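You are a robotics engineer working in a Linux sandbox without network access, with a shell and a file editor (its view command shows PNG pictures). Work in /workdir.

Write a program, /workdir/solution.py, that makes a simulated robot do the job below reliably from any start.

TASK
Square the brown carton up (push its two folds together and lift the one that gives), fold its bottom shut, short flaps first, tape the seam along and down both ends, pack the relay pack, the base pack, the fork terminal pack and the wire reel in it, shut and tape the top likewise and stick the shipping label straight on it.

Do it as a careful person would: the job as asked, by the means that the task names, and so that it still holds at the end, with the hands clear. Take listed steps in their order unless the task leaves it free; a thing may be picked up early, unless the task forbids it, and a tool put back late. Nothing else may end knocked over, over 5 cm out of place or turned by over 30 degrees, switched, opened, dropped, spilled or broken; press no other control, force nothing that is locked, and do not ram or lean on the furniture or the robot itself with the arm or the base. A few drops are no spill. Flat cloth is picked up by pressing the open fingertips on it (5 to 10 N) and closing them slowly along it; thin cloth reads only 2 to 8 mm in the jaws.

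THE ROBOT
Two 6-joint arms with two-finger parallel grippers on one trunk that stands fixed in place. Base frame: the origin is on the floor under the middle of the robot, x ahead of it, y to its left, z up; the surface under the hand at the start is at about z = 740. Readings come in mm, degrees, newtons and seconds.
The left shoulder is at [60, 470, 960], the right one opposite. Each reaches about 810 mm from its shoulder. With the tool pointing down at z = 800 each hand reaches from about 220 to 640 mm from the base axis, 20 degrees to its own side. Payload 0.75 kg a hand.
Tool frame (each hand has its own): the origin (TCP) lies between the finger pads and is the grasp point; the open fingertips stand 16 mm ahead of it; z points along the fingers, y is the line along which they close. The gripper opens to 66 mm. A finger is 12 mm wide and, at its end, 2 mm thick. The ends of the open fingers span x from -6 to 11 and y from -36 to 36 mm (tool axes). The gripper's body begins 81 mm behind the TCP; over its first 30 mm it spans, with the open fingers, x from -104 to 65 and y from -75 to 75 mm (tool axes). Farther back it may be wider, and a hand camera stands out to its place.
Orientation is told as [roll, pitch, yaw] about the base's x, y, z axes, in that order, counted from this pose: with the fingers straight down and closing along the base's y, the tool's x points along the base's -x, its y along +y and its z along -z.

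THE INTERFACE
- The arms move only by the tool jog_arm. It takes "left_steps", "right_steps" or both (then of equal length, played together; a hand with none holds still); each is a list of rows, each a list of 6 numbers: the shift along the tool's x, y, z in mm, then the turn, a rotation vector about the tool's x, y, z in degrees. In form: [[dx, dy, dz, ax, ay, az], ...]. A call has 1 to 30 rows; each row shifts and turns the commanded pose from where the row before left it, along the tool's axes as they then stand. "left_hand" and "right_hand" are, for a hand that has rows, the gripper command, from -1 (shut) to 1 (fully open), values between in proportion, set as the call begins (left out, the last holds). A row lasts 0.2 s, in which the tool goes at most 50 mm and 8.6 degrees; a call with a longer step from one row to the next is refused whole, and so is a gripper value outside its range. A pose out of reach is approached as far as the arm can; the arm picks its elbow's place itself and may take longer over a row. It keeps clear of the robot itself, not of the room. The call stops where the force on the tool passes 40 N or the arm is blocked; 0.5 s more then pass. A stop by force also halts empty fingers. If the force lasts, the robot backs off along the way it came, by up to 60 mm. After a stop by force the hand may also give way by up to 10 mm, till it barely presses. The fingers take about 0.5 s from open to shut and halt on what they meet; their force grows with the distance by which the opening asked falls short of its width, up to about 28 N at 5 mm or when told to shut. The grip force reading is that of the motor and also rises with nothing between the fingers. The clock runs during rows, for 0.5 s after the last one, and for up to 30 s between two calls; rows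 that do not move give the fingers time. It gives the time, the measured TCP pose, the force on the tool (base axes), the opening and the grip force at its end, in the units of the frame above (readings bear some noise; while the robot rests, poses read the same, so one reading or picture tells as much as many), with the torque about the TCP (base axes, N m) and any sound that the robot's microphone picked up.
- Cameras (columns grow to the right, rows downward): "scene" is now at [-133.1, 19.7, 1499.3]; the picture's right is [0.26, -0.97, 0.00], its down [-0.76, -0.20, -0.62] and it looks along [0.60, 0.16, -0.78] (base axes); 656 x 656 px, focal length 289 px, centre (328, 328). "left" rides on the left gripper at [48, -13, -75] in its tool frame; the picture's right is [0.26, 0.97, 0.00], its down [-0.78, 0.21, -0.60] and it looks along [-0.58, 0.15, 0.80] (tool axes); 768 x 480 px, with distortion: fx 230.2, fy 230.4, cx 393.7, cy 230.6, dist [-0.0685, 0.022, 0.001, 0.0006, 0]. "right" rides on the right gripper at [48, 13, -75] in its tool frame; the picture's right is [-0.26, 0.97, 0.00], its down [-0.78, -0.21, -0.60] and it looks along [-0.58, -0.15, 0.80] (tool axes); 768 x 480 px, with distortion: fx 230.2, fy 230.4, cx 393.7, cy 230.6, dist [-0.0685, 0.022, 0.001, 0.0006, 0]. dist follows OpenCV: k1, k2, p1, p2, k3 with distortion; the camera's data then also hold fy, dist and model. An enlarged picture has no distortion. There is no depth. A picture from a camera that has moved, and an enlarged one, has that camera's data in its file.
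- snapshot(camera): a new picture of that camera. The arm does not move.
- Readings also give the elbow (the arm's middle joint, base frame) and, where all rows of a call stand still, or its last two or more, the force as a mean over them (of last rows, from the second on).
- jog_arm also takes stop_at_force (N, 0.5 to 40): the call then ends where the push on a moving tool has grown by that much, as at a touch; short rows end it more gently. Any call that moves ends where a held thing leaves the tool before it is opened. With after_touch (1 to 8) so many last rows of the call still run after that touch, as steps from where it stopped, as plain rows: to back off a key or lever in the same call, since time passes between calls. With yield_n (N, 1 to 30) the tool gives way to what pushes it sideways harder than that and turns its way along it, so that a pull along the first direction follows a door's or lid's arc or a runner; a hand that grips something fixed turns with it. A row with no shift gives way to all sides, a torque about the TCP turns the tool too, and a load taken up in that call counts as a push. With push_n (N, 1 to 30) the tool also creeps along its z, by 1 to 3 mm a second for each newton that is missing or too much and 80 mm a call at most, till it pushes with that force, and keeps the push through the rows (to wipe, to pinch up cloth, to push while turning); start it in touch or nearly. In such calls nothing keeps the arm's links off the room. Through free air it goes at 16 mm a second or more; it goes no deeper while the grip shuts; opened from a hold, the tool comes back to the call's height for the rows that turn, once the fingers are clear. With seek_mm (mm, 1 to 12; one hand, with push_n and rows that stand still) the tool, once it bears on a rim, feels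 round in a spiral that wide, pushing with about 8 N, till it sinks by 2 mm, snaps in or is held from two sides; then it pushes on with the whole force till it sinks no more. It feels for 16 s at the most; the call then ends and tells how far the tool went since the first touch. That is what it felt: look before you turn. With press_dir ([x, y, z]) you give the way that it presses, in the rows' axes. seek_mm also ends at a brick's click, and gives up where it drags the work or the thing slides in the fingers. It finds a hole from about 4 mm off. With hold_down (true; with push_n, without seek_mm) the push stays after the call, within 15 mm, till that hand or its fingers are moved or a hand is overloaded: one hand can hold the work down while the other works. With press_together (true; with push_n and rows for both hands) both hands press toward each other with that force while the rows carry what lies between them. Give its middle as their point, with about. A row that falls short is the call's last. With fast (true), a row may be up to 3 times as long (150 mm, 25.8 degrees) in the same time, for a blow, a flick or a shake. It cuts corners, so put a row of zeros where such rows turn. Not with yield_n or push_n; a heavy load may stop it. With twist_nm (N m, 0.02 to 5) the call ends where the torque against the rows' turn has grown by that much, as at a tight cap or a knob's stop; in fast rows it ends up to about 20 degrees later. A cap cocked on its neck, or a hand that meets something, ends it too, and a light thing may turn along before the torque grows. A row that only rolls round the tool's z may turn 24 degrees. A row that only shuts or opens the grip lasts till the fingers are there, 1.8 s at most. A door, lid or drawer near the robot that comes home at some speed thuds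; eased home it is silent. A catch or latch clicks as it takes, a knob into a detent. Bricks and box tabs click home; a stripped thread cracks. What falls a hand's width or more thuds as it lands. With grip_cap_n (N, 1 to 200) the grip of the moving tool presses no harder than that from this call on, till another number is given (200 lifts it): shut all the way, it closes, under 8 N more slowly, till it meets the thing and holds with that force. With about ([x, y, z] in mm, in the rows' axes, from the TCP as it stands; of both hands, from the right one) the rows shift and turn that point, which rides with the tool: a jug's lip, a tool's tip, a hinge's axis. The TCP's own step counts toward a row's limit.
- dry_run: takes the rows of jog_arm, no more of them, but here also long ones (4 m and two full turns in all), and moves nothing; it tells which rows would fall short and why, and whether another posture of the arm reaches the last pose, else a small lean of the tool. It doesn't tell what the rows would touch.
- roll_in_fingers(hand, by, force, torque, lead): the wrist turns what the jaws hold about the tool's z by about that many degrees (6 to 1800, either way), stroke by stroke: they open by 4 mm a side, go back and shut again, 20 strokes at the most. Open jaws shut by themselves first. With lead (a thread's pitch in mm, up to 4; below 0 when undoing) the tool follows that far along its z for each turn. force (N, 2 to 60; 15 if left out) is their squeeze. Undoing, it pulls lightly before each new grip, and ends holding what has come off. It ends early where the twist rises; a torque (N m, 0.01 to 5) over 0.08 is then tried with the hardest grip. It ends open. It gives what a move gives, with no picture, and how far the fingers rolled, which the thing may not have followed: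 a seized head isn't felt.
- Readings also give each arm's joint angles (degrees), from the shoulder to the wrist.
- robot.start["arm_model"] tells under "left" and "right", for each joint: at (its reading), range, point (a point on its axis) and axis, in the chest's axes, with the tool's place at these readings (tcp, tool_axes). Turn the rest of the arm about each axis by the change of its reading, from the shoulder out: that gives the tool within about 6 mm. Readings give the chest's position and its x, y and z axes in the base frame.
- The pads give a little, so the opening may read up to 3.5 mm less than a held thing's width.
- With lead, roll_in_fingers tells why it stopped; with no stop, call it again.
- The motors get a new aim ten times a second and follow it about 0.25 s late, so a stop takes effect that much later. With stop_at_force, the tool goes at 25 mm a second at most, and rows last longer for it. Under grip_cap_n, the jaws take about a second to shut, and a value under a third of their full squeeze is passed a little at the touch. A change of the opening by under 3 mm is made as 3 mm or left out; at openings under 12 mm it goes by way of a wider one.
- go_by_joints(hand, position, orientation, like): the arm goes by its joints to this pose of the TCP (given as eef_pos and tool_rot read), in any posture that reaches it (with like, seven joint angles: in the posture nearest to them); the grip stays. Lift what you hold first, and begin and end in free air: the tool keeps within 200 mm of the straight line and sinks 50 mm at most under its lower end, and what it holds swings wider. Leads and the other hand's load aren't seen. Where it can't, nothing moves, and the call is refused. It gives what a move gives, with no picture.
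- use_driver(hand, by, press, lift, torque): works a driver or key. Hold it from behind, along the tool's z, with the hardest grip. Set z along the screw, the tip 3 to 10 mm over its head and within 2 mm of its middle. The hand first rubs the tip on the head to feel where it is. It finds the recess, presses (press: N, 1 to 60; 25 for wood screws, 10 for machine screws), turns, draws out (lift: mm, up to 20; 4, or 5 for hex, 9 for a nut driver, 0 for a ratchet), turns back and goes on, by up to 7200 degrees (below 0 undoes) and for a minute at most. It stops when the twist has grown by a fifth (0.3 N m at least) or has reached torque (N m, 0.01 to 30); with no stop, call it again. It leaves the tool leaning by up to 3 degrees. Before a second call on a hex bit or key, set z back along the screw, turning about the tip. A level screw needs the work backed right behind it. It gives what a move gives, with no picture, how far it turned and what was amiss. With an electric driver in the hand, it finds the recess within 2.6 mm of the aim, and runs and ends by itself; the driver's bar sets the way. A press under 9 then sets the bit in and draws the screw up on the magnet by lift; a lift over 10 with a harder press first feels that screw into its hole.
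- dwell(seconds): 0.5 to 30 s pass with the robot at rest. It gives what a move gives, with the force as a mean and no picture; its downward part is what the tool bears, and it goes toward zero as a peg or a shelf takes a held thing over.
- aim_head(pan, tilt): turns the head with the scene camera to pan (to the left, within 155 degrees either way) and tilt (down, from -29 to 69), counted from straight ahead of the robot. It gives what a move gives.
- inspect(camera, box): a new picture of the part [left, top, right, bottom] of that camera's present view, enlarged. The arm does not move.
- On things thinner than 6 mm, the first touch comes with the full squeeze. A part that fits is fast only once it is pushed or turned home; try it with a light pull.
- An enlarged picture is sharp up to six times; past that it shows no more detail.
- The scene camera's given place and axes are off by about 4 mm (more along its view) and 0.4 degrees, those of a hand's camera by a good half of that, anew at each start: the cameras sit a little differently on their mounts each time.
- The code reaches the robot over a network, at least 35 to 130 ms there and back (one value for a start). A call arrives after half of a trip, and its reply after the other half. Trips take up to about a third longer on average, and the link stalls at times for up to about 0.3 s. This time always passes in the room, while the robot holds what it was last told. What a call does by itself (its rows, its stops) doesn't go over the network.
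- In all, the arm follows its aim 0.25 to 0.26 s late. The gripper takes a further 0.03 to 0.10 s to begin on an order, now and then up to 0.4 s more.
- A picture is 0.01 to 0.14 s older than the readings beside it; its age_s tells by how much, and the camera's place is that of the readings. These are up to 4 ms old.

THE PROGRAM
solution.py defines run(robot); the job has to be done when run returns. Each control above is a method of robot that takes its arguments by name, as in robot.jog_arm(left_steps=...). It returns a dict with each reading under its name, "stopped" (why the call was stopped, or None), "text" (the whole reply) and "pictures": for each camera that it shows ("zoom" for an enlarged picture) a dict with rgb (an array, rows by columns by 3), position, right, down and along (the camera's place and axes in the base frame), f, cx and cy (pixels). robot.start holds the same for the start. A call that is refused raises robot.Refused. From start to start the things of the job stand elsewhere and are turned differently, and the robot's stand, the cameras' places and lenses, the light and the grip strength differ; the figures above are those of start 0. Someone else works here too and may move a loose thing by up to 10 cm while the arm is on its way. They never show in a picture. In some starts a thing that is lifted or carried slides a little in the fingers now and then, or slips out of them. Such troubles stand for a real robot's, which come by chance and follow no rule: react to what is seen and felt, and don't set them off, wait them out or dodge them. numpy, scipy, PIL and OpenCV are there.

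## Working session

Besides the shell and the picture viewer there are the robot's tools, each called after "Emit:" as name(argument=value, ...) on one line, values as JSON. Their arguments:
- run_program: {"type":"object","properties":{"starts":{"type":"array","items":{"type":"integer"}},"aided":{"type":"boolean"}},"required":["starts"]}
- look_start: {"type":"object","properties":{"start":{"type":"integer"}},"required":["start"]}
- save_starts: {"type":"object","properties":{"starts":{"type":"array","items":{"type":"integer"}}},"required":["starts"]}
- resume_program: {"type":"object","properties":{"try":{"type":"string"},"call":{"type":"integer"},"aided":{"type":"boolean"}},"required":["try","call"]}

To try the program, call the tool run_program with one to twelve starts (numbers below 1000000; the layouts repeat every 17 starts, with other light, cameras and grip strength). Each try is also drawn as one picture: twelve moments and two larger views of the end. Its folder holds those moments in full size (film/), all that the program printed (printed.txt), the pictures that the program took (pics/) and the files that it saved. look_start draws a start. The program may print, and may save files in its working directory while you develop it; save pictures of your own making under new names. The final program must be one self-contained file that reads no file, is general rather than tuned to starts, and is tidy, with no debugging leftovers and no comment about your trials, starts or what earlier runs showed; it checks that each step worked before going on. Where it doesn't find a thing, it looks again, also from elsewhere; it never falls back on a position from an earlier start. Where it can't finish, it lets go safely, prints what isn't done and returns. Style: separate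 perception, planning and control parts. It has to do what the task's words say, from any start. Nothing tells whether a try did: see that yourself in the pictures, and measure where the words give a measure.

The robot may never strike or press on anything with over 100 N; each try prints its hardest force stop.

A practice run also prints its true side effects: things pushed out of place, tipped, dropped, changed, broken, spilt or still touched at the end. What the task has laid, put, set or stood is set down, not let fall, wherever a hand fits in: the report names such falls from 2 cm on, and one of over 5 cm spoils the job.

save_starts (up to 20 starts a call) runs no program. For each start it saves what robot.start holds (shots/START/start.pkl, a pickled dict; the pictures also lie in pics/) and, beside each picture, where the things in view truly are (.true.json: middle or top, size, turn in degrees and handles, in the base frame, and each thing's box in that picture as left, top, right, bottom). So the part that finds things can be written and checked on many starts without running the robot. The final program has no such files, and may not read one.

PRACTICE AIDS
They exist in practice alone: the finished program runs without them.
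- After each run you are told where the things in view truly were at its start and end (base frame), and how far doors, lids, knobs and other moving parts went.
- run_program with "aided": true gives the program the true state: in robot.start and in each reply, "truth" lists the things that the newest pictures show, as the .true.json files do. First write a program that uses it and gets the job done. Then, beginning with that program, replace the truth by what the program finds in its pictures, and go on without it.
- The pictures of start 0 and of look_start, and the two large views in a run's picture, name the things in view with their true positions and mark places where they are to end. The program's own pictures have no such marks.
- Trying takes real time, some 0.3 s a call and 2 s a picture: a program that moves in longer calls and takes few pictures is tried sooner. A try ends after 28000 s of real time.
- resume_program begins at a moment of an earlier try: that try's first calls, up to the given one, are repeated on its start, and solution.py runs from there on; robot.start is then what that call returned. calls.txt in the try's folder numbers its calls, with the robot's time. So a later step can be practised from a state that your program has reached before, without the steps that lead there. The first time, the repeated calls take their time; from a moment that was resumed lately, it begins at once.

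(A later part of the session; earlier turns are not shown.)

```bash
cd /workdir && cat src/46_tape.py && grep -n "def " src/60_job.py
```

```text
# ----------------------------------------------------------------------------------------------
# Planning: the tape gun
# ----------------------------------------------------------------------------------------------

GUN_WIDTH, GUN_WEIGHT, ROLLER_FORCE = 21, 4.2, 3.8
GUN_CREEP = 13  # It is set down head first and slides forward as it levels out.
GUN_CLOUD = np.vstack([GUN_WITH_TAPE[:, ::3].reshape(-1, 3),
                       *(np.linspace((75, 35, z), (150, -42, z), 7) for z in (-24, 0, 24))])
Stroke = namedtuple("Stroke", "coming rolling going give")


def on_gun_handle(lean):
    """The handle lies on the finger pads; any deeper in the hand it would twist."""
    return shift(-49, -16, -1) @ ry(180 - lean) @ TIPS_FROM_TCP


GUN_TAKEN, GUN_HANGING = on_gun_handle(8), on_gun_handle(35)


def rolling_gun(rim, x, up, trail, y=0):
    """The gun upright with its roller at a place along the seam, and its handle leaned toward the near end."""
    return rim @ shift(x, y, up) @ ry(-trail) @ pointing((0, 0, 0), -Y, -Z) @ shift(*-ROLLER)


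def gun_beside(carton):
    return rolling_gun(carton.pose, -10, 200, 0, -190)


def showing_gun(roller, camera):
    """The gun upright and edge-on to the camera, so that its side plate does not hide the tape."""
    ahead, left, _ = roller - camera[:3, 3]
    return rolling_gun(shift(*roller) @ rz(math.degrees(math.atan2(left, ahead)) + 3), 0, 0, 0)


def tape_strokes(rim, hold, aside=0, stray=0):
    """The roller goes up the far wall, along the seam in two stretches, and down the near wall.

    The gun gives by turning in the fingers, which on the top takes its roller ahead as well as up.
    The push on the far wall makes the roller stray to the left, and it swings back on its way to the near wall.
    """
    end, top, ahead = HALF_LENGTH + CARD + ROLLER_RADIUS, CARD / 2 + ROLLER_RADIUS, rim[:3, 0]
    on_top = 58, -(ROLLER_FORCE + 0.6) * Z, -Z - 0.85 * ahead

    def hand(x, up, trail):
        left = np.interp(x, (-end, -HALF_LENGTH, 58, 95, end - 4), (2.5 - 0.1 * stray, 1.5 - 0.55 * stray,
                                                                   0.5 - 0.8 * stray, -1 - 0.8 * stray, -4))
        return rolling_gun(rim, x, up, trail, left + aside) @ hold

    def stroke(trail, push, give, *parts):
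        coming, rolling, going = ([hand(x, up, trail) for x, up in part] for part in parts)
        return Stroke(coming, [Press(pose, push) for pose in rolling], going, give)

    return {"far end": stroke(0, -ROLLER_FORCE * ahead, -ahead, [(end + 14, 45), (end + 14, -44)],
                              [(end - 4, -43), (end - 4, -5)], [(end + 8, -4), (end + 5, 36)]),
            "first stretch": stroke(*on_top, [(98, 40)], [(96, top - 6), (60, top - 6)], []),
            "second stretch": stroke(*on_top, [], [(58, top - 12), (-HALF_LENGTH, top - 12)], []),
            "near end": stroke(68, ROLLER_FORCE * ahead, ahead, [(-end - 16, 20), (-end - 16, -16)],
                               [(-end, -18), (-end, -44)], [(-end - 14, -36), (-end - 10, 50)])}


def steadying_path(rim):
    """The left hand leaves the seam and presses beside it, so that the roller does not shift the carton."""
    over = [on_long_flap(rim @ shift(x), "left", 90, radius, off, slope)
            for x, radius, off, slope in ((-52, 85, 30, 22), (-5, 25, 30, 30), (-5, 25, 11, 30))]
    return [*over[:-1], Press(over[-1], -10 * Z)]


8:    def __init__(self, link):
16:    def steps(self):
30:    def sealing_steps(self, end):
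36:    def persist(self, step, attempts):
48:    def back_off(self):
51:    def is_placed(self, pose, goal):
55:    def fixed(self):
59:    def obstacles(self):
62:    def look_over_table(self):
74:    def calibrate_on(self, flat, bench):
88:    def find_item(self, name):
94:    def take_item(self, name, hand, grasp, onward, above, waiting=TABLE + 85):
105:    def make_room(self):
128:    def draw_carton_in(self):
144:    def square_up(self):
157:    def lift_fold(self, sleeve):
177:    def bend_past_square(self, sleeve):
197:    def see_carton(self):
201:    def carry_between_hands(self, paths, goal):
211:    def carry_by_flaps(self, goal, hold_seconds=0.5):
230:    def stand_carton_up(self):
239:    def place_for_sealing(self):
247:    def fold_short_flaps(self):
265:    def fold_long_flaps(self):
292:    def tape(self):
312:    def take_gun(self):
335:    def adopt_hold(self, hold):
340:    def seen_hold(self):
346:    def show_gun(self, roller):
349:    def roller_stray(self):
355:    def run_tape(self, aside):
379:    def roll(self, stroke):
392:    def turn_over(self):
399:    def spread_flaps(self):
410:    def is_packed(self, name):
421:    def pack(self, name):
442:    def stick_label(self):
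464:    def press_label(self):
```

```bash
cd /workdir && cat src/60_job.py src/90_run.py
```

```text
# ----------------------------------------------------------------------------------------------
# The job
# ----------------------------------------------------------------------------------------------

class Job:
    """Each step looks, returns True if its work is seen to be done, and otherwise makes one attempt at it."""

    def __init__(self, link):
        self.robot = Robot(link)
        self.eyes = Eyes(self.robot)
        self.bench = self.label = self.gun = self.gun_home = self.hold = self.sleeve = self.carton = None
        self.items = {}
        self.attempt = 0
        self.is_far_end_taped = False

    def steps(self):
        return [("looking over the table", self.look_over_table, 3),
                ("making room for the carton", self.make_room, 16),
                ("drawing the carton to the middle", self.draw_carton_in, 7),
                ("squaring the carton up", self.square_up, 6),
                ("standing the carton up", self.stand_carton_up, 4),
                *self.sealing_steps("bottom"),
                ("turning the carton over", self.turn_over, 4),
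                ("spreading the top flaps", self.spread_flaps, 5),
                *((f"packing the {name}", functools.partial(self.pack, name), 8) for name in PACKING),
                *self.sealing_steps("top"),
                ("sticking the label on", self.stick_label, 4),
                ("pressing the label down", self.press_label, 3)]

    def sealing_steps(self, end):
        return [(f"placing the carton to shut its {end}", self.place_for_sealing, 5),
                (f"folding the short {end} flaps", self.fold_short_flaps, 5),
                (f"folding the long {end} flaps", self.fold_long_flaps, 4),
                (f"taping the {end}", self.tape, 8)]

    def persist(self, step, attempts):
        reason = Setback("it did not come out right")
        for attempt in range(attempts):
            self.attempt = attempt
            try:
                if step():
                    return
            except Setback as setback:
                reason = setback
                self.back_off()
        raise reason

    def back_off(self):
        self.robot.let_go(TABLE + 280)

    def is_placed(self, pose, goal):
        return is_near(pose, goal, 10 + 3 * self.attempt, 4 + 2 * self.attempt)

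    @property
    def fixed(self):
        return fixtures(self.bench, self.label, self.gun)

    @property
    def obstacles(self):
        return self.fixed + list(self.items.values())

    def look_over_table(self):
        robot, eyes = self.robot, self.eyes
        robot.lift(SIDE, TABLE + 260)
        robot.park()
        robot.start_cameras()
        sleeve = eyes.sleeve()
        self.calibrate_on(sleeve.pose, eyes.bench(sleeve))
        self.sleeve, self.gun, self.label = eyes.sleeve(), eyes.lying_gun(), eyes.fed_label()
        self.bench, self.gun_home = eyes.bench(self.sleeve), self.gun
        self.items = {name: eyes.item(name, self.gun) for name in ITEMS}
        return True

    def calibrate_on(self, flat, bench):
        robot = self.robot
        region = place(flat, block((-190, 190), (-330, 180), (0,)))
        scene, sightings = robot.look("scene", region), []
        for hand, arm in robot.arms.items():
            for joints in viewing_postures(hand, robot.mounts[hand], region.mean(0), 7):
                robot.swing(hand, route_between(hand, arm.goal, joints, TABLE + 160))
                robot.wait(0.5)
                sightings.append((hand, arm.joints, robot.look(hand, region)))
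            robot.park(hand)
        fit, mounts, offsets = calibrate(scene, spot_of(flat), sightings, robot.mounts, bench.near)
        require(fit, "flat carton", 0.4, 0.88 - 0.05 * self.attempt)
        robot.adopt_calibration(mounts, offsets, sightings)

    def find_item(self, name):
        """Looks for an item and tells whether it is where it was thought to be."""
        before = self.items[name].pose
        self.items[name] = self.eyes.item(name, self.gun, self.carton, before)
        return is_same_place(ITEMS[name], self.items[name].pose, before, 3)

    def take_item(self, name, hand, grasp, onward, above, waiting=TABLE + 85):
        robot = self.robot
        way = way_in(grasp)
        robot.approach({hand: way + onward}, above)
        robot.move({hand: [raised(way[0], waiting)]}, FAST, {hand: 66})
        robot.settle(hand)
        if not self.eyes.is_item_at(name, self.carton, self.items[name].pose, hand):
            raise Setback(f"the {name} was moved")
        robot.move({hand: way}, SLOW)
        robot.take(hand, name, self.items[name].size[1], squeeze=9)

    def make_room(self):
        robot = self.robot
        flat = Thing(self.sleeve.pose @ shift(y=-75), (254, 372, 12))
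        for name in sorted(self.items, key=lambda name: -self.items[name].pose[1, 3]):
            others = [thing for other, thing in self.items.items() if other != name]
            if not plan_setting_aside(self.items[name], self.bench, others, self.fixed + [flat]):
                continue
            self.find_item(name)
            plan = plan_setting_aside(self.items[name], self.bench, others, self.fixed + [flat])
            if plan:
                hand, grasp, path = plan
                robot.park(other_hand(hand))
                self.take_item(name, hand, grasp, path, TABLE + 120)
                robot.move({hand: path[:-2]})
                robot.move({hand: path[-2:]}, SLOW)
                robot.grip({hand: 66})
                robot.move({hand: [path[-1] @ shift(z=-35), raised(path[-1] @ shift(z=-45), TABLE + 130)]})
                self.items[name] = Thing(on_table(*path[-1][:2, 3], 0), self.items[name].size)
                self.find_item(name)
                return False
        robot.park()
        return all([self.find_item(name) for name in self.items])

    def draw_carton_in(self):
        robot = self.robot
        self.sleeve = self.eyes.sleeve(self.sleeve)
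        goal = squaring_place(self.bench, self.obstacles)
        if is_near(self.sleeve.pose, goal, 8 + 2 * self.attempt, 2 + self.attempt):
            return True
        way = dragging_way(self.sleeve.pose, dragging_goal(self.sleeve.pose, goal), self.obstacles)
        paths = dragging_paths(way, dict.fromkeys(SIDE, 0))
        robot.approach(paths, TABLE + 120)
        robot.move(part_of(paths, 0, 1), grip=dict.fromkeys(paths, 66))
        errors = {hand: robot.feel_down(hand, path[1].pose[2, 3]) for hand, path in paths.items()}
        robot.move(part_of(dragging_paths(way, errors), 1), SLOW)
        robot.lift(paths, TABLE + 150)
        self.sleeve = self.sleeve._replace(pose=way[-1])
        return False

    def square_up(self):
        self.sleeve = self.eyes.sleeve(self.sleeve)
        if self.sleeve.rise > 74:
            return True
        if self.attempt:
            self.persist(self.draw_carton_in, 7)
        self.lift_fold(self.sleeve)
        self.sleeve = self.eyes.sleeve(self.sleeve._replace(rise=35))
        if self.sleeve.rise < 20:
            raise Setback("the fold did not stay up")
        self.bend_past_square(self.sleeve)
        return False

    def lift_fold(self, sleeve):
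        robot = self.robot
        closing, ajar = closing_in_paths(sleeve), Sleeve(sleeve.pose, max(AJAR, sleeve.rise))
        lifting = lifting_paths(*ajar)
        robot.approach({hand: closing[hand] + lifting[hand] for hand in SIDE}, TABLE + 190)
        robot.move(part_of(closing, 0, 1), grip=dict.fromkeys(SIDE, 50))
        robot.settle(*SIDE)
        robot.move(closing, CREEP)
        for push in (17, 23, 29):
            robot.move(by_hand([pushing_folds(*ajar, push)]), CREEP)
            if has_given(self.eyes.close_up(ajar.pose, sleeve_shape(ajar.rise), 50), ajar):
                break
        else:
            robot.move({hand: path[:1:-1] for hand, path in closing.items()}, CREEP)
            raise Setback("neither fold gives")
        robot.move(lifting, 6)
        robot.wait(12)
        robot.move(by_hand([{"left": pushing_folds(sleeve.pose, 90, 0)["left"],
                             "right": shift(*sleeve.pose[:3, 1] * -130) @ robot.arms["right"].aim}]), 10)

    def bend_past_square(self, sleeve):
        """Card springs back, so the walls are held well past upright until their creases have set."""
        robot, left = self.robot, self.robot.arms["left"]
        rising = [astride_fold(*sleeve) @ shift(z=-45), astride_fold(*sleeve), *raising_path(*sleeve, 96)]
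        robot.lift(["right"], TABLE + 170)
        robot.approach({"right": rising + raising_path(sleeve.pose, 96, WALL_OVERBEND)}, TABLE + 170)
        robot.move({"right": rising[:1]}, grip={"right": 26})
        for _ in range(3):
            robot.move({"right": rising}, SLOW)
            sleeve = self.eyes.sleeve(sleeve._replace(rise=90))
            rising = raising_path(*sleeve, 99)[-1:]
            if sleeve.rise > 87:
                break
        robot.move({"left": [shift(0, out, up) @ left.aim for out, up in ((20, 15), (25, 70), (140, 190))]})
        robot.move({"right": raising_path(sleeve.pose, 99, WALL_OVERBEND)}, 10)
        robot.wait(CREASE_SECONDS)
        robot.move({"right": [*(astride_fold(sleeve.pose, rise, 149) for rise in steps(WALL_OVERBEND, 80, 10)),
                              astride_fold(sleeve.pose, 60, 240)]}, 10)
        self.sleeve = sleeve._replace(rise=85)

    def see_carton(self):
        self.carton = self.eyes.carton(self.carton)
        return self.carton

    def carry_between_hands(self, paths, goal):
        robot = self.robot
        coming, carrying, going = paths
        robot.approach({hand: coming[hand] + carrying[hand] for hand in SIDE}, TABLE + 200)
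        robot.move(coming, grip=dict.fromkeys(SIDE, 66))
        robot.settle(*SIDE)
        robot.move(carrying, 12)
        self.carton = goal
        robot.move(going, 12)

    def carry_by_flaps(self, goal, hold_seconds=0.5):
        robot = self.robot
        paths = carrying_paths(self.carton, goal)
        above = self.carton.rim[2, 3] + 100
        robot.lift(SIDE, above)
        robot.approach(paths, above)
        robot.move(part_of(paths, 0, 1), grip=dict.fromkeys(SIDE, 55))
        robot.move(part_of(paths, 1, 2), 12)
        robot.grip(dict.fromkeys(SIDE, 0), 15)
        if not all(1 < arm.opening < 9 for arm in robot.arms.values()):
            raise Setback("a long flap is not between the fingers")
        robot.move(part_of(paths, 2, -1), 10)
        self.carton = self.carton._replace(pose=goal.pose)
        robot.wait(hold_seconds)
        robot.grip(dict.fromkeys(SIDE, 55))
        robot.move(part_of(paths, -1))
        robot.lift(SIDE, above)
        robot.park()

    def stand_carton_up(self):
        with contextlib.suppress(Setback):
            if self.carton and np.abs(self.see_carton().flaps).max() < 30:
                return True
        self.persist(self.square_up, 4)
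        goal = Carton(standing_place(self.bench, self.obstacles), False, OPEN)
        self.carry_between_hands(standing_up_paths(self.sleeve, goal), goal)
        return False

    def place_for_sealing(self):
        carton = self.see_carton()
        goal = carton._replace(pose=sealing_place(carton, self.bench, self.obstacles, self.label))
        if self.is_placed(carton.pose, goal.pose):
            return True
        self.carry_by_flaps(goal)
        return False

    def fold_short_flaps(self):
        robot, carton = self.robot, self.see_carton()
        if min(carton.short_flaps) > 84 - 4 * self.attempt:
            return True
        paths = short_flap_paths(carton.rim)
        above = carton.rim[2, 3] + 100
        robot.approach(paths, above)
        robot.move(part_of(paths, 0, 2), grip=dict.fromkeys(SIDE, 60))
        robot.move(part_of(paths, 2), SLOW)
        robot.grip(dict.fromkeys(SIDE, 21), 12)
        robot.wait(CREASE_SECONDS)
        near, far = (CREASE_SHARE * short_flap_bend(carton.rim, arm.pose, arm.opening) for arm in robot.arms.values())
        self.carton = carton.with_short_flaps(far, near)
        robot.grip(dict.fromkeys(SIDE, 60))
        robot.lift(SIDE, above)
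        robot.park()
        return False

    def fold_long_flaps(self):
        """The flaps would spring up again, so the left hand stays on them."""
        robot, carton = self.robot, self.see_carton()
        above = carton.rim[2, 3] + 85
        if min(carton.long_flaps) < 80:
            paths = long_flap_paths(carton)
            robot.approach({**paths, "left": paths["left"] + holding_path(carton.rim)}, above)
            robot.move(part_of(paths, 0, 2), grip=dict.fromkeys(SIDE, 66))
            robot.move(part_of(paths, 2), SLOW)
            self.carton = carton.with_long_flaps(CREASED, CREASED)
            robot.wait(CREASE_SECONDS)
            robot.move({"left": holding_path(carton.rim)[:1], "right": [Press(paths["right"][-1].pose, -8 * Z)]}, 12)
            carton = self.eyes.carton(carton._replace(flaps=(90, CREASED, 90, 90)))
        else:
            robot.approach({"left": holding_path(carton.rim)}, above)
        holding = holding_path(carton.rim)
        robot.move({"left": holding[:2]}, grip={"left": 50})
        robot.settle("left")
        robot.move({"left": holding[2:]}, SLOW)
        robot.lift(["right"], above)
        robot.park("right")
        carton = self.eyes.carton(carton._replace(flaps=SHUT))
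        if min(carton.long_flaps) < 80:
            raise Setback("the long flaps are not held down")
        self.carton = carton
        return True

    def tape(self):
        robot, aside = self.robot, (0, 0, 5, -5, 9, -9)[self.attempt % 6]
        if not robot.arms["left"].force.any():
            carton = self.see_carton()
            if self.is_far_end_taped and not tape_gaps(self.eyes.view_of(carton), carton):
                self.gun, self.is_far_end_taped = self.eyes.lying_gun(self.gun), False
                return True
            self.persist(self.fold_long_flaps, 3)
        self.take_gun()
        for _ in range(2):
            self.show_gun(place(gun_beside(self.carton), ROLLER))
            self.adopt_hold(self.seen_hold())
            if is_near(self.hold, GUN_HANGING, 10, 6):
                break
        self.run_tape(aside)
        robot.put_back("right")
        robot.lift(["right"], TABLE + 150)
        robot.park("right")
        return False

    def take_gun(self):
        robot, arm = self.robot, self.robot.arms["right"]
        self.gun = gun = self.eyes.lying_gun(self.gun)
        grasp = gun @ GUN_TAKEN
        robot.swing("right", route_between("right", arm.goal, postures("right", shift(z=110) @ grasp)[0], TABLE + 120))
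        robot.move({"right": [shift(z=60) @ grasp]}, grip={"right": 55})
        robot.settle("right")
        self.gun = self.eyes.lying_gun(gun)
        if not is_near(gun, self.gun, 8, 6):
            raise Setback("the tape gun was moved")
        error = shift(z=robot.feel_down("right", TABLE + 1))
        robot.move({"right": [error @ grasp]}, SLOW)
        robot.settle("right")
        robot.take("right", "tape gun", GUN_WIDTH, 14, 5)
        self.adopt_hold(GUN_HANGING)
        robot.move({"right": [shift(z=110) @ grasp]}, SLOW)
        robot.grip({"right": 0})
        if abs(arm.opening - GUN_WIDTH) > 5:
            raise Setback("the tape gun has turned in the fingers")
        robot.move({"right": [shift(z=190) @ grasp]})
        self.gun = self.gun_home
        arm.taken_at = nearest_posture("right", error @ self.gun @ shift(-GUN_CREEP) @ GUN_TAKEN, arm.taken_at)

    def adopt_hold(self, hold):
        arm = self.robot.arms["right"]
        self.hold = hold
        arm.load, arm.contact = (GUN_WEIGHT, place(inverse(hold), 20 * X)), place(inverse(hold), ROLLER)

    def seen_hold(self):
        """The gun turns in the fingers under its weight and when it is pressed."""
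        arm = self.robot.arms["right"]
        rough = arm.pose @ inverse(self.hold)
        return inverse(fit_held_gun(self.eyes.close_up(rough, GUN_WITH_TAPE, 45), rough)) @ arm.pose

    def show_gun(self, roller):
        self.robot.sweep("right", postures("right", showing_gun(roller, self.robot.mounts["scene"]) @ self.hold)[0])

    def roller_stray(self):
        """How far to the left of its place in the hold the roller has swung."""
        with contextlib.suppress(Setback):
            return -place(self.hold @ inverse(self.seen_hold()), ROLLER)[2]
        return 0

    def run_tape(self, aside):
        """Tape is heard to rip off the roll as it is laid, and to snap where the strip ends."""
        robot, rim = self.robot, self.carton.rim
        above = rim[2, 3] + 70
        beside = shift(z=above - TABLE - 200) @ gun_beside(self.carton) @ self.hold
        strokes = tape_strokes(rim, self.hold, aside)
        robot.move({"right": [beside]}, FAST)
        robot.sweep("right", postures("right", strokes["far end"].coming[0])[0])
        heard = self.roll(strokes["far end"]).split("snap")[-1]
        self.show_gun(place(rim, (HALF_LENGTH + 10, 0, 50)))
        strokes = tape_strokes(rim, self.hold, aside, self.roller_stray())
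        robot.sweep("right", postures("right", strokes["first stretch"].coming[0])[1])
        heard_on_top = self.roll(strokes["first stretch"])
        if "rip" not in heard_on_top:
            raise Setback("no tape was laid on the seam")
        self.is_far_end_taped |= "rip" in heard and "snap" not in heard_on_top
        robot.move({"left": steadying_path(rim)}, 12)
        self.roll(strokes["second stretch"])
        self.roll(strokes["near end"])
        robot.lift(["left"], above)
        robot.park("left")
        robot.move({"right": [rolling_gun(rim, x, 70, 58) @ self.hold for x in (-HALF_LENGTH - 20, 40)]})
        robot.sweep("right", postures("right", beside)[0])

    def roll(self, stroke):
        """The right hand follows as the gun gives in its fingers, and the left one takes up the push on a wall."""
        robot, (left, right) = self.robot, self.robot.arms.values()
        if stroke.coming:
            robot.move({"right": stroke.coming}, 12)
            robot.settle("right", tolerance=3)
        (start, push), (end, _) = stroke.rolling
        resting, bracing = (Press(left.aim, left.force - share * push * (1, 1, 0)) for share in (0, 1))
        heard = robot.move({"right": [Press(start, push)], "left": [bracing]}, 6)
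        given = shift(*stroke.give * np.clip((right.free_aim() - right.aim)[:3, 3] @ push / length(push), -15, 15))
        return heard + robot.move({"right": [Press(given @ start, push), Press(given @ end, push), *stroke.going],
                                   "left": [bracing, bracing, resting]}, 6)

    def turn_over(self):
        if not self.carton.is_upright:
            goal = Carton(packing_place(self.bench, self.fixed, self.items), True, OPEN)
            self.carry_between_hands(turning_over_paths(self.see_carton(), goal), goal)
            self.robot.lift(SIDE, TABLE + 210)
        return bool(self.see_carton())

    def spread_flaps(self):
        carton = self.see_carton()
        goal = carton._replace(pose=packing_place(self.bench, self.fixed, self.items))
        if self.is_placed(carton.pose, goal.pose):
            goal = carton
            if max(carton.long_flaps) < -30:
                return True
        self.carry_by_flaps(goal.with_long_flaps(FLAP_SPREAD, FLAP_SPREAD), CREASE_SECONDS)
        self.carton = goal.with_long_flaps(FLAP_SPREAD * CREASE_SHARE, FLAP_SPREAD * CREASE_SHARE)
        return False

    def is_packed(self, name):
        carton, berth = self.see_carton(), PACKING[name]
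        try:
            self.find_item(name)
        except Setback:
            if share_in_carton(self.eyes.view_of(carton), ITEMS[name], carton) > berth.least_share:
                return True
            raise
        pose = self.items[name].pose
        return carton.holds(pose) and abs(carton.local(pose)[0] - berth.position[0]) < berth.slack + self.attempt ** 3 / 8

    def pack(self, name):
        if self.is_packed(name):
            del self.items[name]
            return True
        robot, carton, thing = self.robot, self.carton, self.items[name]
        grasp, path = plan_packing(name, thing, carton, [other for other in self.obstacles if other is not thing])
        above = TABLE + OVER_FLAPS
        self.take_item(name, "left", grasp, path, above, above if carton.holds(thing.pose) else TABLE + 85)
        robot.move({"left": path[:-3]})
        robot.settle("left", tolerance=2)
        robot.move({"left": path[-3:]}, SLOW)
        if not is_near(robot.arms["left"].pose, path[-1].pose, 26, 15):
            raise Setback(f"the {name} does not go down into the carton")
        robot.grip({"left": min(66, thing.size[1] + 8)})
        self.items[name] = Thing(carton.pose @ shift(*PACKING[name].position) @ rz(90), thing.size)
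        over = lowering_path(name, thing, carton)[0]
        robot.move({"left": [path[-1].pose @ shift(z=-45)]}, SLOW)
        robot.move({"left": [over, shift(y=200) @ over]}, FAST)
        robot.park()
        return False

    def stick_label(self):
        robot = self.robot
        self.label = self.eyes.fed_label(self.label)
        peeling, laying = peeling_path(self.label), laying_path(self.see_carton())
        robot.approach({"left": peeling + laying}, TABLE + 150)
        robot.move({"left": peeling[:2]}, grip={"left": 40})
        robot.settle("left")
        robot.move({"left": peeling[2:3]}, 6)
        robot.take("left", "label", 0, 10)
        robot.move({"left": peeling[3:]}, 6)
        robot.move({"left": laying[:2]})
        if self.eyes.is_label_fed(self.label):
            robot.grip({"left": 40})
            raise Setback("the label has stayed on its feeder")
        robot.settle("left")
        robot.move({"left": laying[2:-2]}, CREEP)
        robot.grip({"left": 8})
        robot.move({"left": laying[-2:]}, 6)
        robot.lift(["left"], TABLE + 180)
        robot.park()
        return True

    def press_label(self):
        robot, carton = self.robot, self.see_carton()
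        path = dabbing_path(fit_stuck_label(self.eyes.view_of(carton), carton))
        robot.approach({"left": path}, TABLE + 170)
        robot.move({"left": path[:1]}, grip={"left": 56})
        robot.move({"left": path}, 6)
        robot.lift(["left"], TABLE + 180)
        robot.park()
        carton = self.see_carton()
        if not is_near(fit_stuck_label(self.eyes.view_of(carton), carton), carton.rim @ LABEL_PLACE, 45, 8):
            raise Setback("the label does not lie straight")
        return True


def run(robot):
    job = Job(robot)
    remaining = job.steps()
    while remaining:
        name, step, attempts = remaining[0]
        try:
            job.persist(step, attempts)
        except Setback as setback:
            print(f"Stopped while {name}: {setback}. Not done: {', '.join(entry[0] for entry in remaining)}.")
            break
        remaining.pop(0)
    job.back_off()
```

```bash
cd /workdir && cat src/50_control.py
```

```text
# ----------------------------------------------------------------------------------------------
# Control
# ----------------------------------------------------------------------------------------------

FRICTION_LAG = np.array([0.2, 0.22, 0.17, 0.12, 0.11, 0.28])
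LAG_PER_TORQUE = 0.067
SAG_PER_TORQUE = np.array([0, 0.161, 0.148, 0.39, 0.43, 0])
JOINT_YIELD = np.degrees(1 / np.array([60, 250, 220, 25, 37, 12]))
PARKED = np.array([-8.0, -25, 105, 0, 85, 0])
HEAD_PAN, HEAD_TILT = -8, 54
FAST, BRISK, SLOW, CREEP = 35, 18, 8, 4


class Arm:
    """What is known of one arm: where it is meant to be, what it was told, and how its readings err."""

    def __init__(self, hand, reading):
        self.hand = hand
        self.offset = np.zeros(6)
        self.trim = np.zeros(6)
        self.contact = np.zeros(3)
        self.load = (0, np.zeros(3))
        self.taken_at = None
        self.update(reading)
        self.adopt_reading()

    def update(self, reading):
        turn = Rotation.from_euler("xyz", reading[f"{self.hand}_tool_rot"], degrees=True).as_matrix()
        self.tcp = make_pose(reading[f"{self.hand}_eef_pos"], turn) @ ry(180)
        self.read_joints = np.delete(reading[f"{self.hand}_joint angles"], 2)
        self.opening = reading[f"{self.hand}_opening"]

    def adopt_reading(self):
        self.goal, self.force, self.sent, self.fallen_short = self.joints, np.zeros(3), self.tcp, 0

    def unload(self):
        self.contact, self.load, self.taken_at = np.zeros(3), (0, np.zeros(3)), None

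    @property
    def is_holding(self):
        return self.taken_at is not None

    @property
    def joints(self):
        return self.read_joints + self.offset

    @property
    def pose(self):
        return hand_pose(self.hand, self.joints)

    @property
    def aim(self):
        return hand_pose(self.hand, self.goal)

    def free_aim(self):
        """The aim, moved along the force to where the hand was held up."""
        way = self.force / max(length(self.force), 1e-9)
        return shift(*way * (way @ (place(self.pose, self.contact) - place(self.aim, self.contact)))) @ self.aim

    def shortfall(self):
        return length(place(self.pose, self.contact) - place(self.free_aim(), self.contact))

    def command(self, joints, force, direction):
        """The TCP pose to ask for, so that the soft joints get to their angles and press with a force."""
        give = JOINT_YIELD * (lever_arms(self.hand, joints, self.contact) @ force
                              + lever_arms(self.hand, joints, self.load[1]) @ Z * self.load[0])
        weight = weight_torques(self.hand, joints)
        lag = (FRICTION_LAG + LAG_PER_TORQUE * np.abs(weight)) * direction
        asked = joints - self.offset + self.trim + give + lag - SAG_PER_TORQUE * weight
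        return hand_pose(self.hand, asked) @ inverse(TIPS_FROM_TCP)

    def commands(self, track, start):
        """The TCP poses for a track of joint angles and forces, ending at rest."""
        poses, direction = [], np.zeros(6)
        for joints, force in track:
            direction = np.clip(direction + (joints - start) / 0.12, -1, 1)
            poses.append(self.command(joints, force, direction))
            start = joints
        return poses + [poses[-1], self.command(*track[-1], 0)]


class Robot:
    """Moves the hands to true poses and takes pictures with true camera poses."""

    def __init__(self, link):
        self.link = link
        self.arms = {hand: Arm(hand, link.start) for hand in SIDE}
        self.lenses = {}
        self.mounts = {}

    def call(self, tool, **arguments):
        reply = getattr(self.link, tool)(**arguments)
        if "left_eef_pos" in reply:
            for arm in self.arms.values():
                arm.update(reply)
        return reply

    def wait(self, seconds):
        self.call("dwell", seconds=seconds)

    def start_cameras(self):
        self.call("aim_head", pan=HEAD_PAN, tilt=HEAD_TILT)
        for name in ("scene", "left", "right"):
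            picture = self.call("snapshot", camera=name)["pictures"][name]
            carrier = self.arms[name].tcp @ TIPS_FROM_TCP if name in SIDE else np.eye(4)
            self.mounts[name] = inverse(carrier) @ camera_pose(picture)
            self.lenses[name] = View(picture, camera_pose(picture))
        self.lenses["scene"].cast = self.lenses["scene"].table_colours()

    def adopt_calibration(self, mounts, offsets, sightings):
        self.mounts = mounts
        for hand, arm in self.arms.items():
            arm.offset, arm.goal = arm.offset + offsets[hand], arm.goal + offsets[hand]
            self.lenses[hand].cast = np.median([view.table_colours() for name, _, view in sightings if name == hand], 0)

    def aim_head(self, pan, tilt):
        lens = self.lenses["scene"]
        correction = inverse(lens.camera) @ self.mounts["scene"]
        self.call("aim_head", pan=pan, tilt=tilt)
        lens.camera = camera_pose(self.call("snapshot", camera="scene")["pictures"]["scene"])
        self.mounts["scene"] = lens.camera @ correction

    @contextlib.contextmanager
    def head_turned(self):
        self.aim_head(HEAD_PAN + 10, HEAD_TILT + 10)
        try:
            yield
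        finally:
            self.aim_head(HEAD_PAN, HEAD_TILT)

    def look(self, name, points):
        """An enlarged view, by one camera, of the region that some points span."""
        camera = (self.arms[name].pose if name in SIDE else np.eye(4)) @ self.mounts[name]
        lens = self.lenses[name]
        pixels = lens.pixels(np.reshape(points, (-1, 3)), camera)
        size = np.array(lens.rgb.shape[1::-1])
        low = np.clip(pixels.min(0), 0, size - 60)
        high = np.clip(pixels.max(0), low + 60, size)
        reply = self.call("inspect", camera=name, box=[int(edge) for edge in (*low, *high)])
        return View(reply["pictures"]["zoom"], camera, lens.cast)

    def follow(self, tracks, grip=None, starts=None, **options):
        """Plays tracks of equal length and returns what was heard on the way."""
        poses = {hand: self.arms[hand].commands(track, starts[hand] if starts else self.arms[hand].goal)
                 for hand, track in tracks.items()}
        for hand, width in (grip or {}).items():
            options[f"{hand}_hand"] = width / 33 - 1
            if width:
                self.arms[hand].unload()
        heard = ""
        while any(poses.values()):
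            poses = split_long_rows({hand: [self.arms[hand].sent, *path] for hand, path in poses.items()})
            rows = {f"{hand}_steps": [step_between(*pair).tolist() for pair in itertools.pairwise(path[:31])]
                    for hand, path in poses.items()}
            reply = self.call("jog_arm", **rows, **options)
            short = re.search(r"out of reach.*?row (\d+)", reply["text"])
            played = int(short[1]) if short else 30
            for hand, path in poses.items():
                self.arms[hand].sent = path[:played + 1][-1]
            played = min(played, self.check_reply(reply, tracks))
            poses = {hand: path[played + 1:] for hand, path in poses.items()}
            heard += "".join(line for line in reply["text"].splitlines() if line.startswith("heard"))
        for hand, track in tracks.items():
            self.arms[hand].goal, self.arms[hand].force = track[-1]
        return heard

    def check_reply(self, reply, moved):
        """How many rows were played. Card that slides out of open fingers stops a call too, but does no harm."""
        stop = reply["stopped"] or ""
        slid_out = re.search(r"row (\d+).*held thing left", stop)
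        if slid_out and not any(self.arms[hand].is_holding for hand in moved):
            for arm in self.arms.values():
                arm.sent = arm.tcp
            return int(slid_out[1]) - 1
        for hand, *shortfall in re.findall(r"(left|right) hand out of.*?short by ([\d.]+) mm and ([\d.]+)", reply["text"]):
            self.arms[hand].fallen_short += max(map(float, shortfall))
        if stop or any(self.arms[hand].fallen_short > 8 for hand in moved):
            for hand in SIDE if stop else moved:
                self.arms[hand].adopt_reading()
                if slid_out:
                    self.arms[hand].unload()
            if not stop:
                raise OutOfReach("a hand did not get along its way")
            raise Setback("something slipped from the fingers" if slid_out else "a hand was stopped on its way")
        return 30

    def move(self, paths, speed=BRISK, grip=None):
        """Moves hands together in straight lines through their waypoints, by `speed` mm a row."""
        starts = {hand: (self.arms[hand].goal, self.arms[hand].force) for hand in paths}
        return self.follow(straight_tracks(starts, paths, speed), grip)

    def sweep(self, hand, joints):
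        """Takes a loaded hand gently to another posture, with its point of contact on a straight line."""
        arm = self.arms[hand]
        try:
            self.follow(sweeping_track(hand, arm.goal, joints, arm.contact))
        except OutOfReach:
            for between, _ in sweeping_track(hand, arm.goal, joints, arm.contact)[hand][3:-3:4]:
                with contextlib.suppress(OutOfReach):
                    self.swing(hand, [between], splits=0)
            self.swing(hand, [joints])
        if np.abs(arm.joints - arm.goal).max() > 40:
            arm.adopt_reading()
            raise Setback(f"the {hand} wrist did not turn as planned")

    def leave(self, paths, speed=BRISK, grip=None):
        """Moves hands off what they pressed on, dropping the trim that the load called for."""
        for hand in paths:
            self.arms[hand].trim = np.zeros(6)
        self.move(paths, speed, grip)

    def swing(self, hand, route, splits=2):
        """Moves a hand through sets of joint angles, in smaller steps where a step is refused."""
        arm = self.arms[hand]
        for joints in route:
            arm.trim, arm.force = np.zeros(6), np.zeros(3)
            tcp = arm.command(joints, arm.force, 0)
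            turn = Rotation.from_matrix((tcp @ ry(180))[:3, :3]).as_euler("xyz", degrees=True)
            try:
                reply = self.call("go_by_joints", hand=hand, position=tcp[:3, 3].tolist(), orientation=turn.tolist(),
                                  like=np.insert(joints - arm.offset, 2, 0).tolist())
            except self.link.Refused as refusal:
                if not splits:
                    raise OutOfReach(f"the {hand} arm cannot take up its posture") from refusal
                self.swing(hand, [(arm.goal + joints) / 2, joints], splits - 1)
            else:
                arm.goal, arm.sent, arm.fallen_short = joints, tcp, 0
                self.check_reply(reply, [hand])

    def settle(self, *hands, tolerance=1.5):
        """Trims away what hands have fallen short by, but not along the way in which they press."""
        for _ in range(4):
            arms = [arm for arm in map(self.arms.get, hands) if arm.shortfall() > tolerance]
            if not arms:
                return
            for arm in arms:
                wanted = nearest_posture(arm.hand, arm.free_aim(), arm.goal)
                arm.trim = np.clip(arm.trim + 0.7 * (wanted - arm.joints), -4, 4)
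            self.follow({arm.hand: [(arm.goal, arm.force)] for arm in arms},
                        starts={arm.hand: arm.joints for arm in arms})

    def feel_down(self, hand, height):
        """Lowers the fingertips by small steps onto something, and tells how far above its height they read."""
        arm = self.arms[hand]
        for above in range(4, -21, -4):
            self.move({hand: [shift(z=height + above - arm.aim[2, 3]) @ arm.aim]}, SLOW)
            if arm.pose[2, 3] - arm.aim[2, 3] > 3.5:
                return arm.pose[2, 3] - height
        raise Setback(f"the {hand} hand feels nothing under it")

    def grip(self, widths, squeeze=200):
        tracks = {hand: [(self.arms[hand].goal, self.arms[hand].force)] * (2 if squeeze > 30 else 7)
                  for hand in widths}
        self.follow(tracks, widths, grip_cap_n=squeeze)

    def take(self, hand, what, width, squeeze=200, tolerance=8):
        self.grip({hand: 0}, squeeze)
        if abs(self.arms[hand].opening - width) > tolerance:
            raise Setback(f"the {what} is not between the fingers")
        self.arms[hand].taken_at = self.arms[hand].goal

    def approach(self, paths, above):
        """Swings hands to over the start of their paths, in postures that suit the whole of them."""
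        for hand, path in paths.items():
            joints = best_posture(hand, [raised(pose_of(path[0]), above), *path])
            self.swing(hand, route_between(hand, self.arms[hand].goal, joints, above))

    def lift(self, hands, above, speed=BRISK):
        self.move({hand: [raised(self.arms[hand].aim, above)] for hand in hands}, speed)

    def park(self, *hands):
        """Swings raised hands out of the scene camera's way."""
        for hand in hands or SIDE:
            if length(self.arms[hand].goal - PARKED) > 12:
                self.swing(hand, route_by_parking(self.arms[hand].goal, PARKED))

    def put_back(self, hand):
        """Takes what a hand holds over the carton's height and sets it down where it was taken from."""
        arm = self.arms[hand]
        taken = hand_pose(hand, arm.taken_at)
        if not is_near(arm.aim, shift(z=arm.aim[2, 3] - taken[2, 3]) @ taken, 10, 10):
            with contextlib.suppress(OutOfReach):
                self.leave({hand: [shift(z=max(1, TABLE + OVER_FLAPS - place(arm.aim, arm.contact)[2])) @ arm.aim]})
            self.sweep(hand, nearest_posture(hand, shift(z=OVER_FLAPS - 15) @ taken, arm.taken_at))
            self.move({hand: [shift(z=110) @ taken]})
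        self.move({hand: [shift(z=2) @ taken]}, SLOW)
        arm.unload()
        self.move({hand: [shift(z=-2) @ taken]}, SLOW)
        self.grip({hand: min(66, arm.opening + 34)})
        self.move({hand: [taken @ shift(z=-45)]})

    def let_go(self, above):
        """Puts back what is held, draws the hands off and parks them, as far as each of these can be done."""
        for hand, arm in self.arms.items():
            for _ in range(2):
                with contextlib.suppress(Setback):
                    if arm.is_holding:
                        self.put_back(hand)
        for hand, arm in self.arms.items():
            for back, up in ((25, 10), (0, 30), (50, 0)):
                with contextlib.suppress(Setback):
                    if lowest_point(arm.aim) < above and not arm.is_holding:
                        self.grip({hand: min(66, arm.opening + 20)})
                        clear = shift(z=up) @ arm.aim @ shift(z=-back)
                        self.leave({hand: [clear, raised(clear, above)]})
                    self.park(hand)
                    break
```

```bash
cd /workdir && cat dev/h.py && ls runs | tail -15
```

```text
"""dev harness: go(robot, until, resume=(run,stage))"""
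import sys,pickle,time,glob,traceback,os;sys.path.insert(0,'/workdir/dev')
import sol
from sol import *
from PIL import Image
np.set_printoptions(precision=1,suppress=True,linewidth=200)
class Spy:
    def __init__(s,robot,n=0):
        s.robot=robot;s.start=robot.start;s.Refused=robot.Refused;s.n=n;s.truth={};s.log=open('log.txt','w');s.job=None;s.clock=0
    def note(s,*a): print(*a,file=s.log,flush=True)
    def where(s):
        f=sys._getframe();o=[]
        while f:
            if isinstance(f.f_locals.get('self'),Job) and f.f_code.co_name!='persist': o.append(f'{f.f_code.co_name}:{f.f_lineno}')
            f=f.f_back
        return o[0] if o else ''
    def carton(s,all=False):
        o=[]
        for k,t in s.truth.items():
            if k.startswith('brown carton') and (all or t['n']==s.n):
                if 'now' in t:
                    if abs(t['now'])>.9 and 'right wall' not in k and 'back wall' not in k: o.append(''.join(w[0] if w!='back' else 'k' for w in k.split()[2:4])+f"={t['now']:.0f}")
                    elif 'back wall' in k: o.append(f"kw={180-t['now']:.0f}")
                elif 'centre' in t: o.append(f"C{np.int32(t['centre'])} y{t['yaw']:.0f} t{t['tilt']}")
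        return ' '.join(sorted(o))
    def roller(s,P):
        t=s.truth.get('red tape gun');c=[v for k,v in s.truth.items() if k=='brown carton']
        if not t or t['n']!=s.n or not c: return ''
        G=P@inverse(s.job.hold);d=np.array(t['handles'][0])-t['centre'];R=Rotation.align_vectors([d/length(d),G[:3,2]],[np.array([-93.5,-16.2,0])/94.9,Z],weights=[100,1])[0].as_matrix()
        T=make_pose(t['centre'],R);rim=s.job.carton.rim;c=c[0];W=shift(*c['centre'])@rz(yaw_of(rim)+wrap(c['yaw']-yaw_of(rim),180))
        rim=min((W@shift(0,k*76.5,50.7) for k in (1,-1)),key=lambda r:length(r[:3,3]-rim[:3,3]));L=inverse(rim)@T
        return f" TRUE{np.int32(np.round(place(L,ROLLER)))} d{step_between(G,T)[5]:.0f} lean{math.degrees(math.asin(L[2,2])):.0f}/{math.degrees(math.asin(L[0,2])):.0f}"
    def __getattr__(s,name):
        def f(**k):
            try: r=getattr(s.robot,name)(**k)
            except s.Refused as e: s.note('REFUSED',name,s.where(),str(e)[:200]);raise
            s.n+=1;s.clock=r.get('clock',s.clock)
            for t in r.get('truth') or []: s.truth[t['name']]=dict(t,n=s.n)
            ex=[l[:200] for l in r['text'].split('\n') if not l.startswith(('left_','right_','chest','head p','clock','stops so far','left joints','right joints'))]
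            o=''
            if name=='jog_arm' and s.job:
                for h in SIDE:
                    if h+'_steps' in k:
                        P=hand_pose(h,np.delete(r[h+'_joint angles'],2)+s.job.robot.arms[h].offset);o+=f" {h[0]}{np.int32(np.round(P[:3,3]-TABLE*Z))} o{r[h+'_opening']:.0f}"
                        if s.job.robot.arms[h].contact.any(): o+=f" rol{np.int32(np.round(place(inverse(s.job.carton.rim)@P,s.job.robot.arms[h].contact)))} q{np.int32(r[h+'_joint angles'][4:])}"+s.roller(P)
            if name=='inspect': ex=[]
            if name!='go_by_joints' or ex: s.note(s.n,f't{s.clock:.0f}',name[:4],s.where(),o,s.carton() if name!='inspect' else '',*ex)
            return r
        return f
def patch(spy):
    look=Robot.look
    def mylook(self,name,points):
        v=look(self,name,points);os.makedirs('v',exist_ok=True);Image.fromarray(v.rgb).save(f'v/{spy.n:04d}.png')
        pickle.dump((dict(f=v.focal,cx=v.centre[0]+.5,cy=v.centre[1]+.5),v.camera,v.cast,dict(spy.truth),{h:a.joints for h,a in self.arms.items()}),open(f'v/{spy.n:04d}.pkl','wb'));return v
    Robot.look=mylook
    req=sol.require
    def myreq(fit,what,*a,**k): spy.note('   fit',what,fit.values if len(fit.values)<14 else fit.values[21:],f'{fit.seen:.2f} {fit.agreement:.2f}');return req(fit,what,*a,**k)
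    sol.require=myreq
def save(job,spy,tag):
    job.robot.link=None
    for v in job.robot.lenses.values(): v.__dict__.pop('colours',None)
    pickle.dump((job,spy.n,spy.truth,tag),open(f'ck_{spy.n}.pkl','wb'));job.robot.link=spy;spy.note('== checkpoint',spy.n,tag)
def begin(robot,resume=None):
    if resume:
        job,n,truth,tag=pickle.load(open(glob.glob(f'/workdir/runs/{resume[0]}*/ck_{resume[1]}.pkl')[0],'rb'));spy=Spy(robot,n);spy.truth=truth;job.robot.link=spy
        class L: start=pickle.load(open('/workdir/shots/0/start.pkl','rb'))
        J=Job(L)
        for a,b in ((job,J),(job.robot,J.robot),(job.eyes,J.eyes),*((job.robot.arms[h],J.robot.arms[h]) for h in SIDE)):
            for k,v in b.__dict__.items(): a.__dict__.setdefault(k,v)
    else: spy=Spy(robot);job=Job(spy);tag=0
    spy.job=job;patch(spy);return job,spy,tag
class Halt(Exception): pass
def go(robot,until=99,resume=None,setbacks=99,prep=None,attempts=None):
    t0=time.time();job,spy,first=begin(robot,resume);left=[setbacks];marks=[]
    if prep: prep(job,spy)
    try:
        for i,(name,step,n) in enumerate(job.steps()):
            if not first<=i<=until: continue
            marks.append(f'{i}:')
            def wrapped():
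                save(job,spy,i);marks[-1]+=f'{spy.n},'
                try: return step()
                except Setback as e:
                    tb=[f'{f.name}:{f.lineno}' for f in traceback.extract_tb(e.__traceback__)[1:4]]
                    print('setback',spy.n,e,*tb);spy.note('SETBACK',e);left[0]-=1
                    if left[0]<0: raise Halt
                    raise
            job.persist(wrapped,attempts or n);save(job,spy,i+1)
        if until==99: job.back_off()
        print('DONE')
    except (Halt,Setback) as e: print('GAVE UP',name,e)
    finally: print(*marks,'end',spy.n,f'{time.time()-t0:.0f}s')
    return job,spy
def fine(rows):
    """split jog calls into short ones for closer logging"""
    def prep(job,spy):
        orig=spy.robot
        class R:
            Refused=orig.Refused
            def __getattr__(s,n): return getattr(orig,n)
        call=Robot.call
        def mycall(self,tool,**k):
            keys=[x for x in k if x.endswith('_steps')]
            if tool!='jog_arm': return call(self,tool,**k)
            H=''
            for i in range(0,len(k[keys[0]]),rows):
                r=call(self,tool,**{**k,**{x:k[x][i:i+rows] for x in keys}});h=''.join(l+'\n' for l in r['text'].splitlines() if l.startswith('heard'));r=dict(stopped=r['stopped'],text=H+r['text']);H+=h
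                if r['stopped']:
                    import re
                    r=dict(r,stopped=re.sub(r'row (\d+)',lambda m:f'row {int(m[1])+i}',r['stopped']));break
            return r
        Robot.call=mycall
    return prep
def gun_looks(job,spy):
    """log what the scene camera makes of the held gun after each call of a stroke"""
    for name in ('settle','move'):
        def wrap_(orig):
            def f(self,*a,**k):
                r=orig(self,*a,**k)
                if sys._getframe(1).f_code.co_name=='roll' and (orig.__name__=='settle' or len(a[0].get('left',''))==3):
                    try: H=job.seen_hold();P=self.arms['right'].pose;spy.note('   SEEN',np.round(place(inverse(job.carton.rim)@P@inverse(H),ROLLER)),spy.roller(P))
                    except Setback: pass
                return r
            return f
        setattr(Robot,name,wrap_(getattr(Robot,name)))
def auto(robot,cands):
    """which of the (run, call) checkpoints this resumed robot is at"""
    def d(c):
        job=pickle.load(open(glob.glob(f'/workdir/runs/{c[0]}*/ck_{c[1]}.pkl')[0],'rb'))[0]
        t=[float(l.split()[1]) for l in open(glob.glob(f'/workdir/runs/{c[0]}*/calls.txt')[0]) if l.split()[0]==str(c[1])][0]
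        return abs(t-robot.start.get('clock',t))+sum(length(a.read_joints-np.delete(robot.start[h+'_joint angles'],2)) for h,a in job.robot.arms.items() if h+'_joint angles' in robot.start)
    return min(cands,key=d)
105_start143
105_start145
109_start111
109_start130
109_start138
109_start141
109_start142
109_start143
109_start150
109_start151
109_start152
109_start155
109_start161
109_start174
110_start151
```

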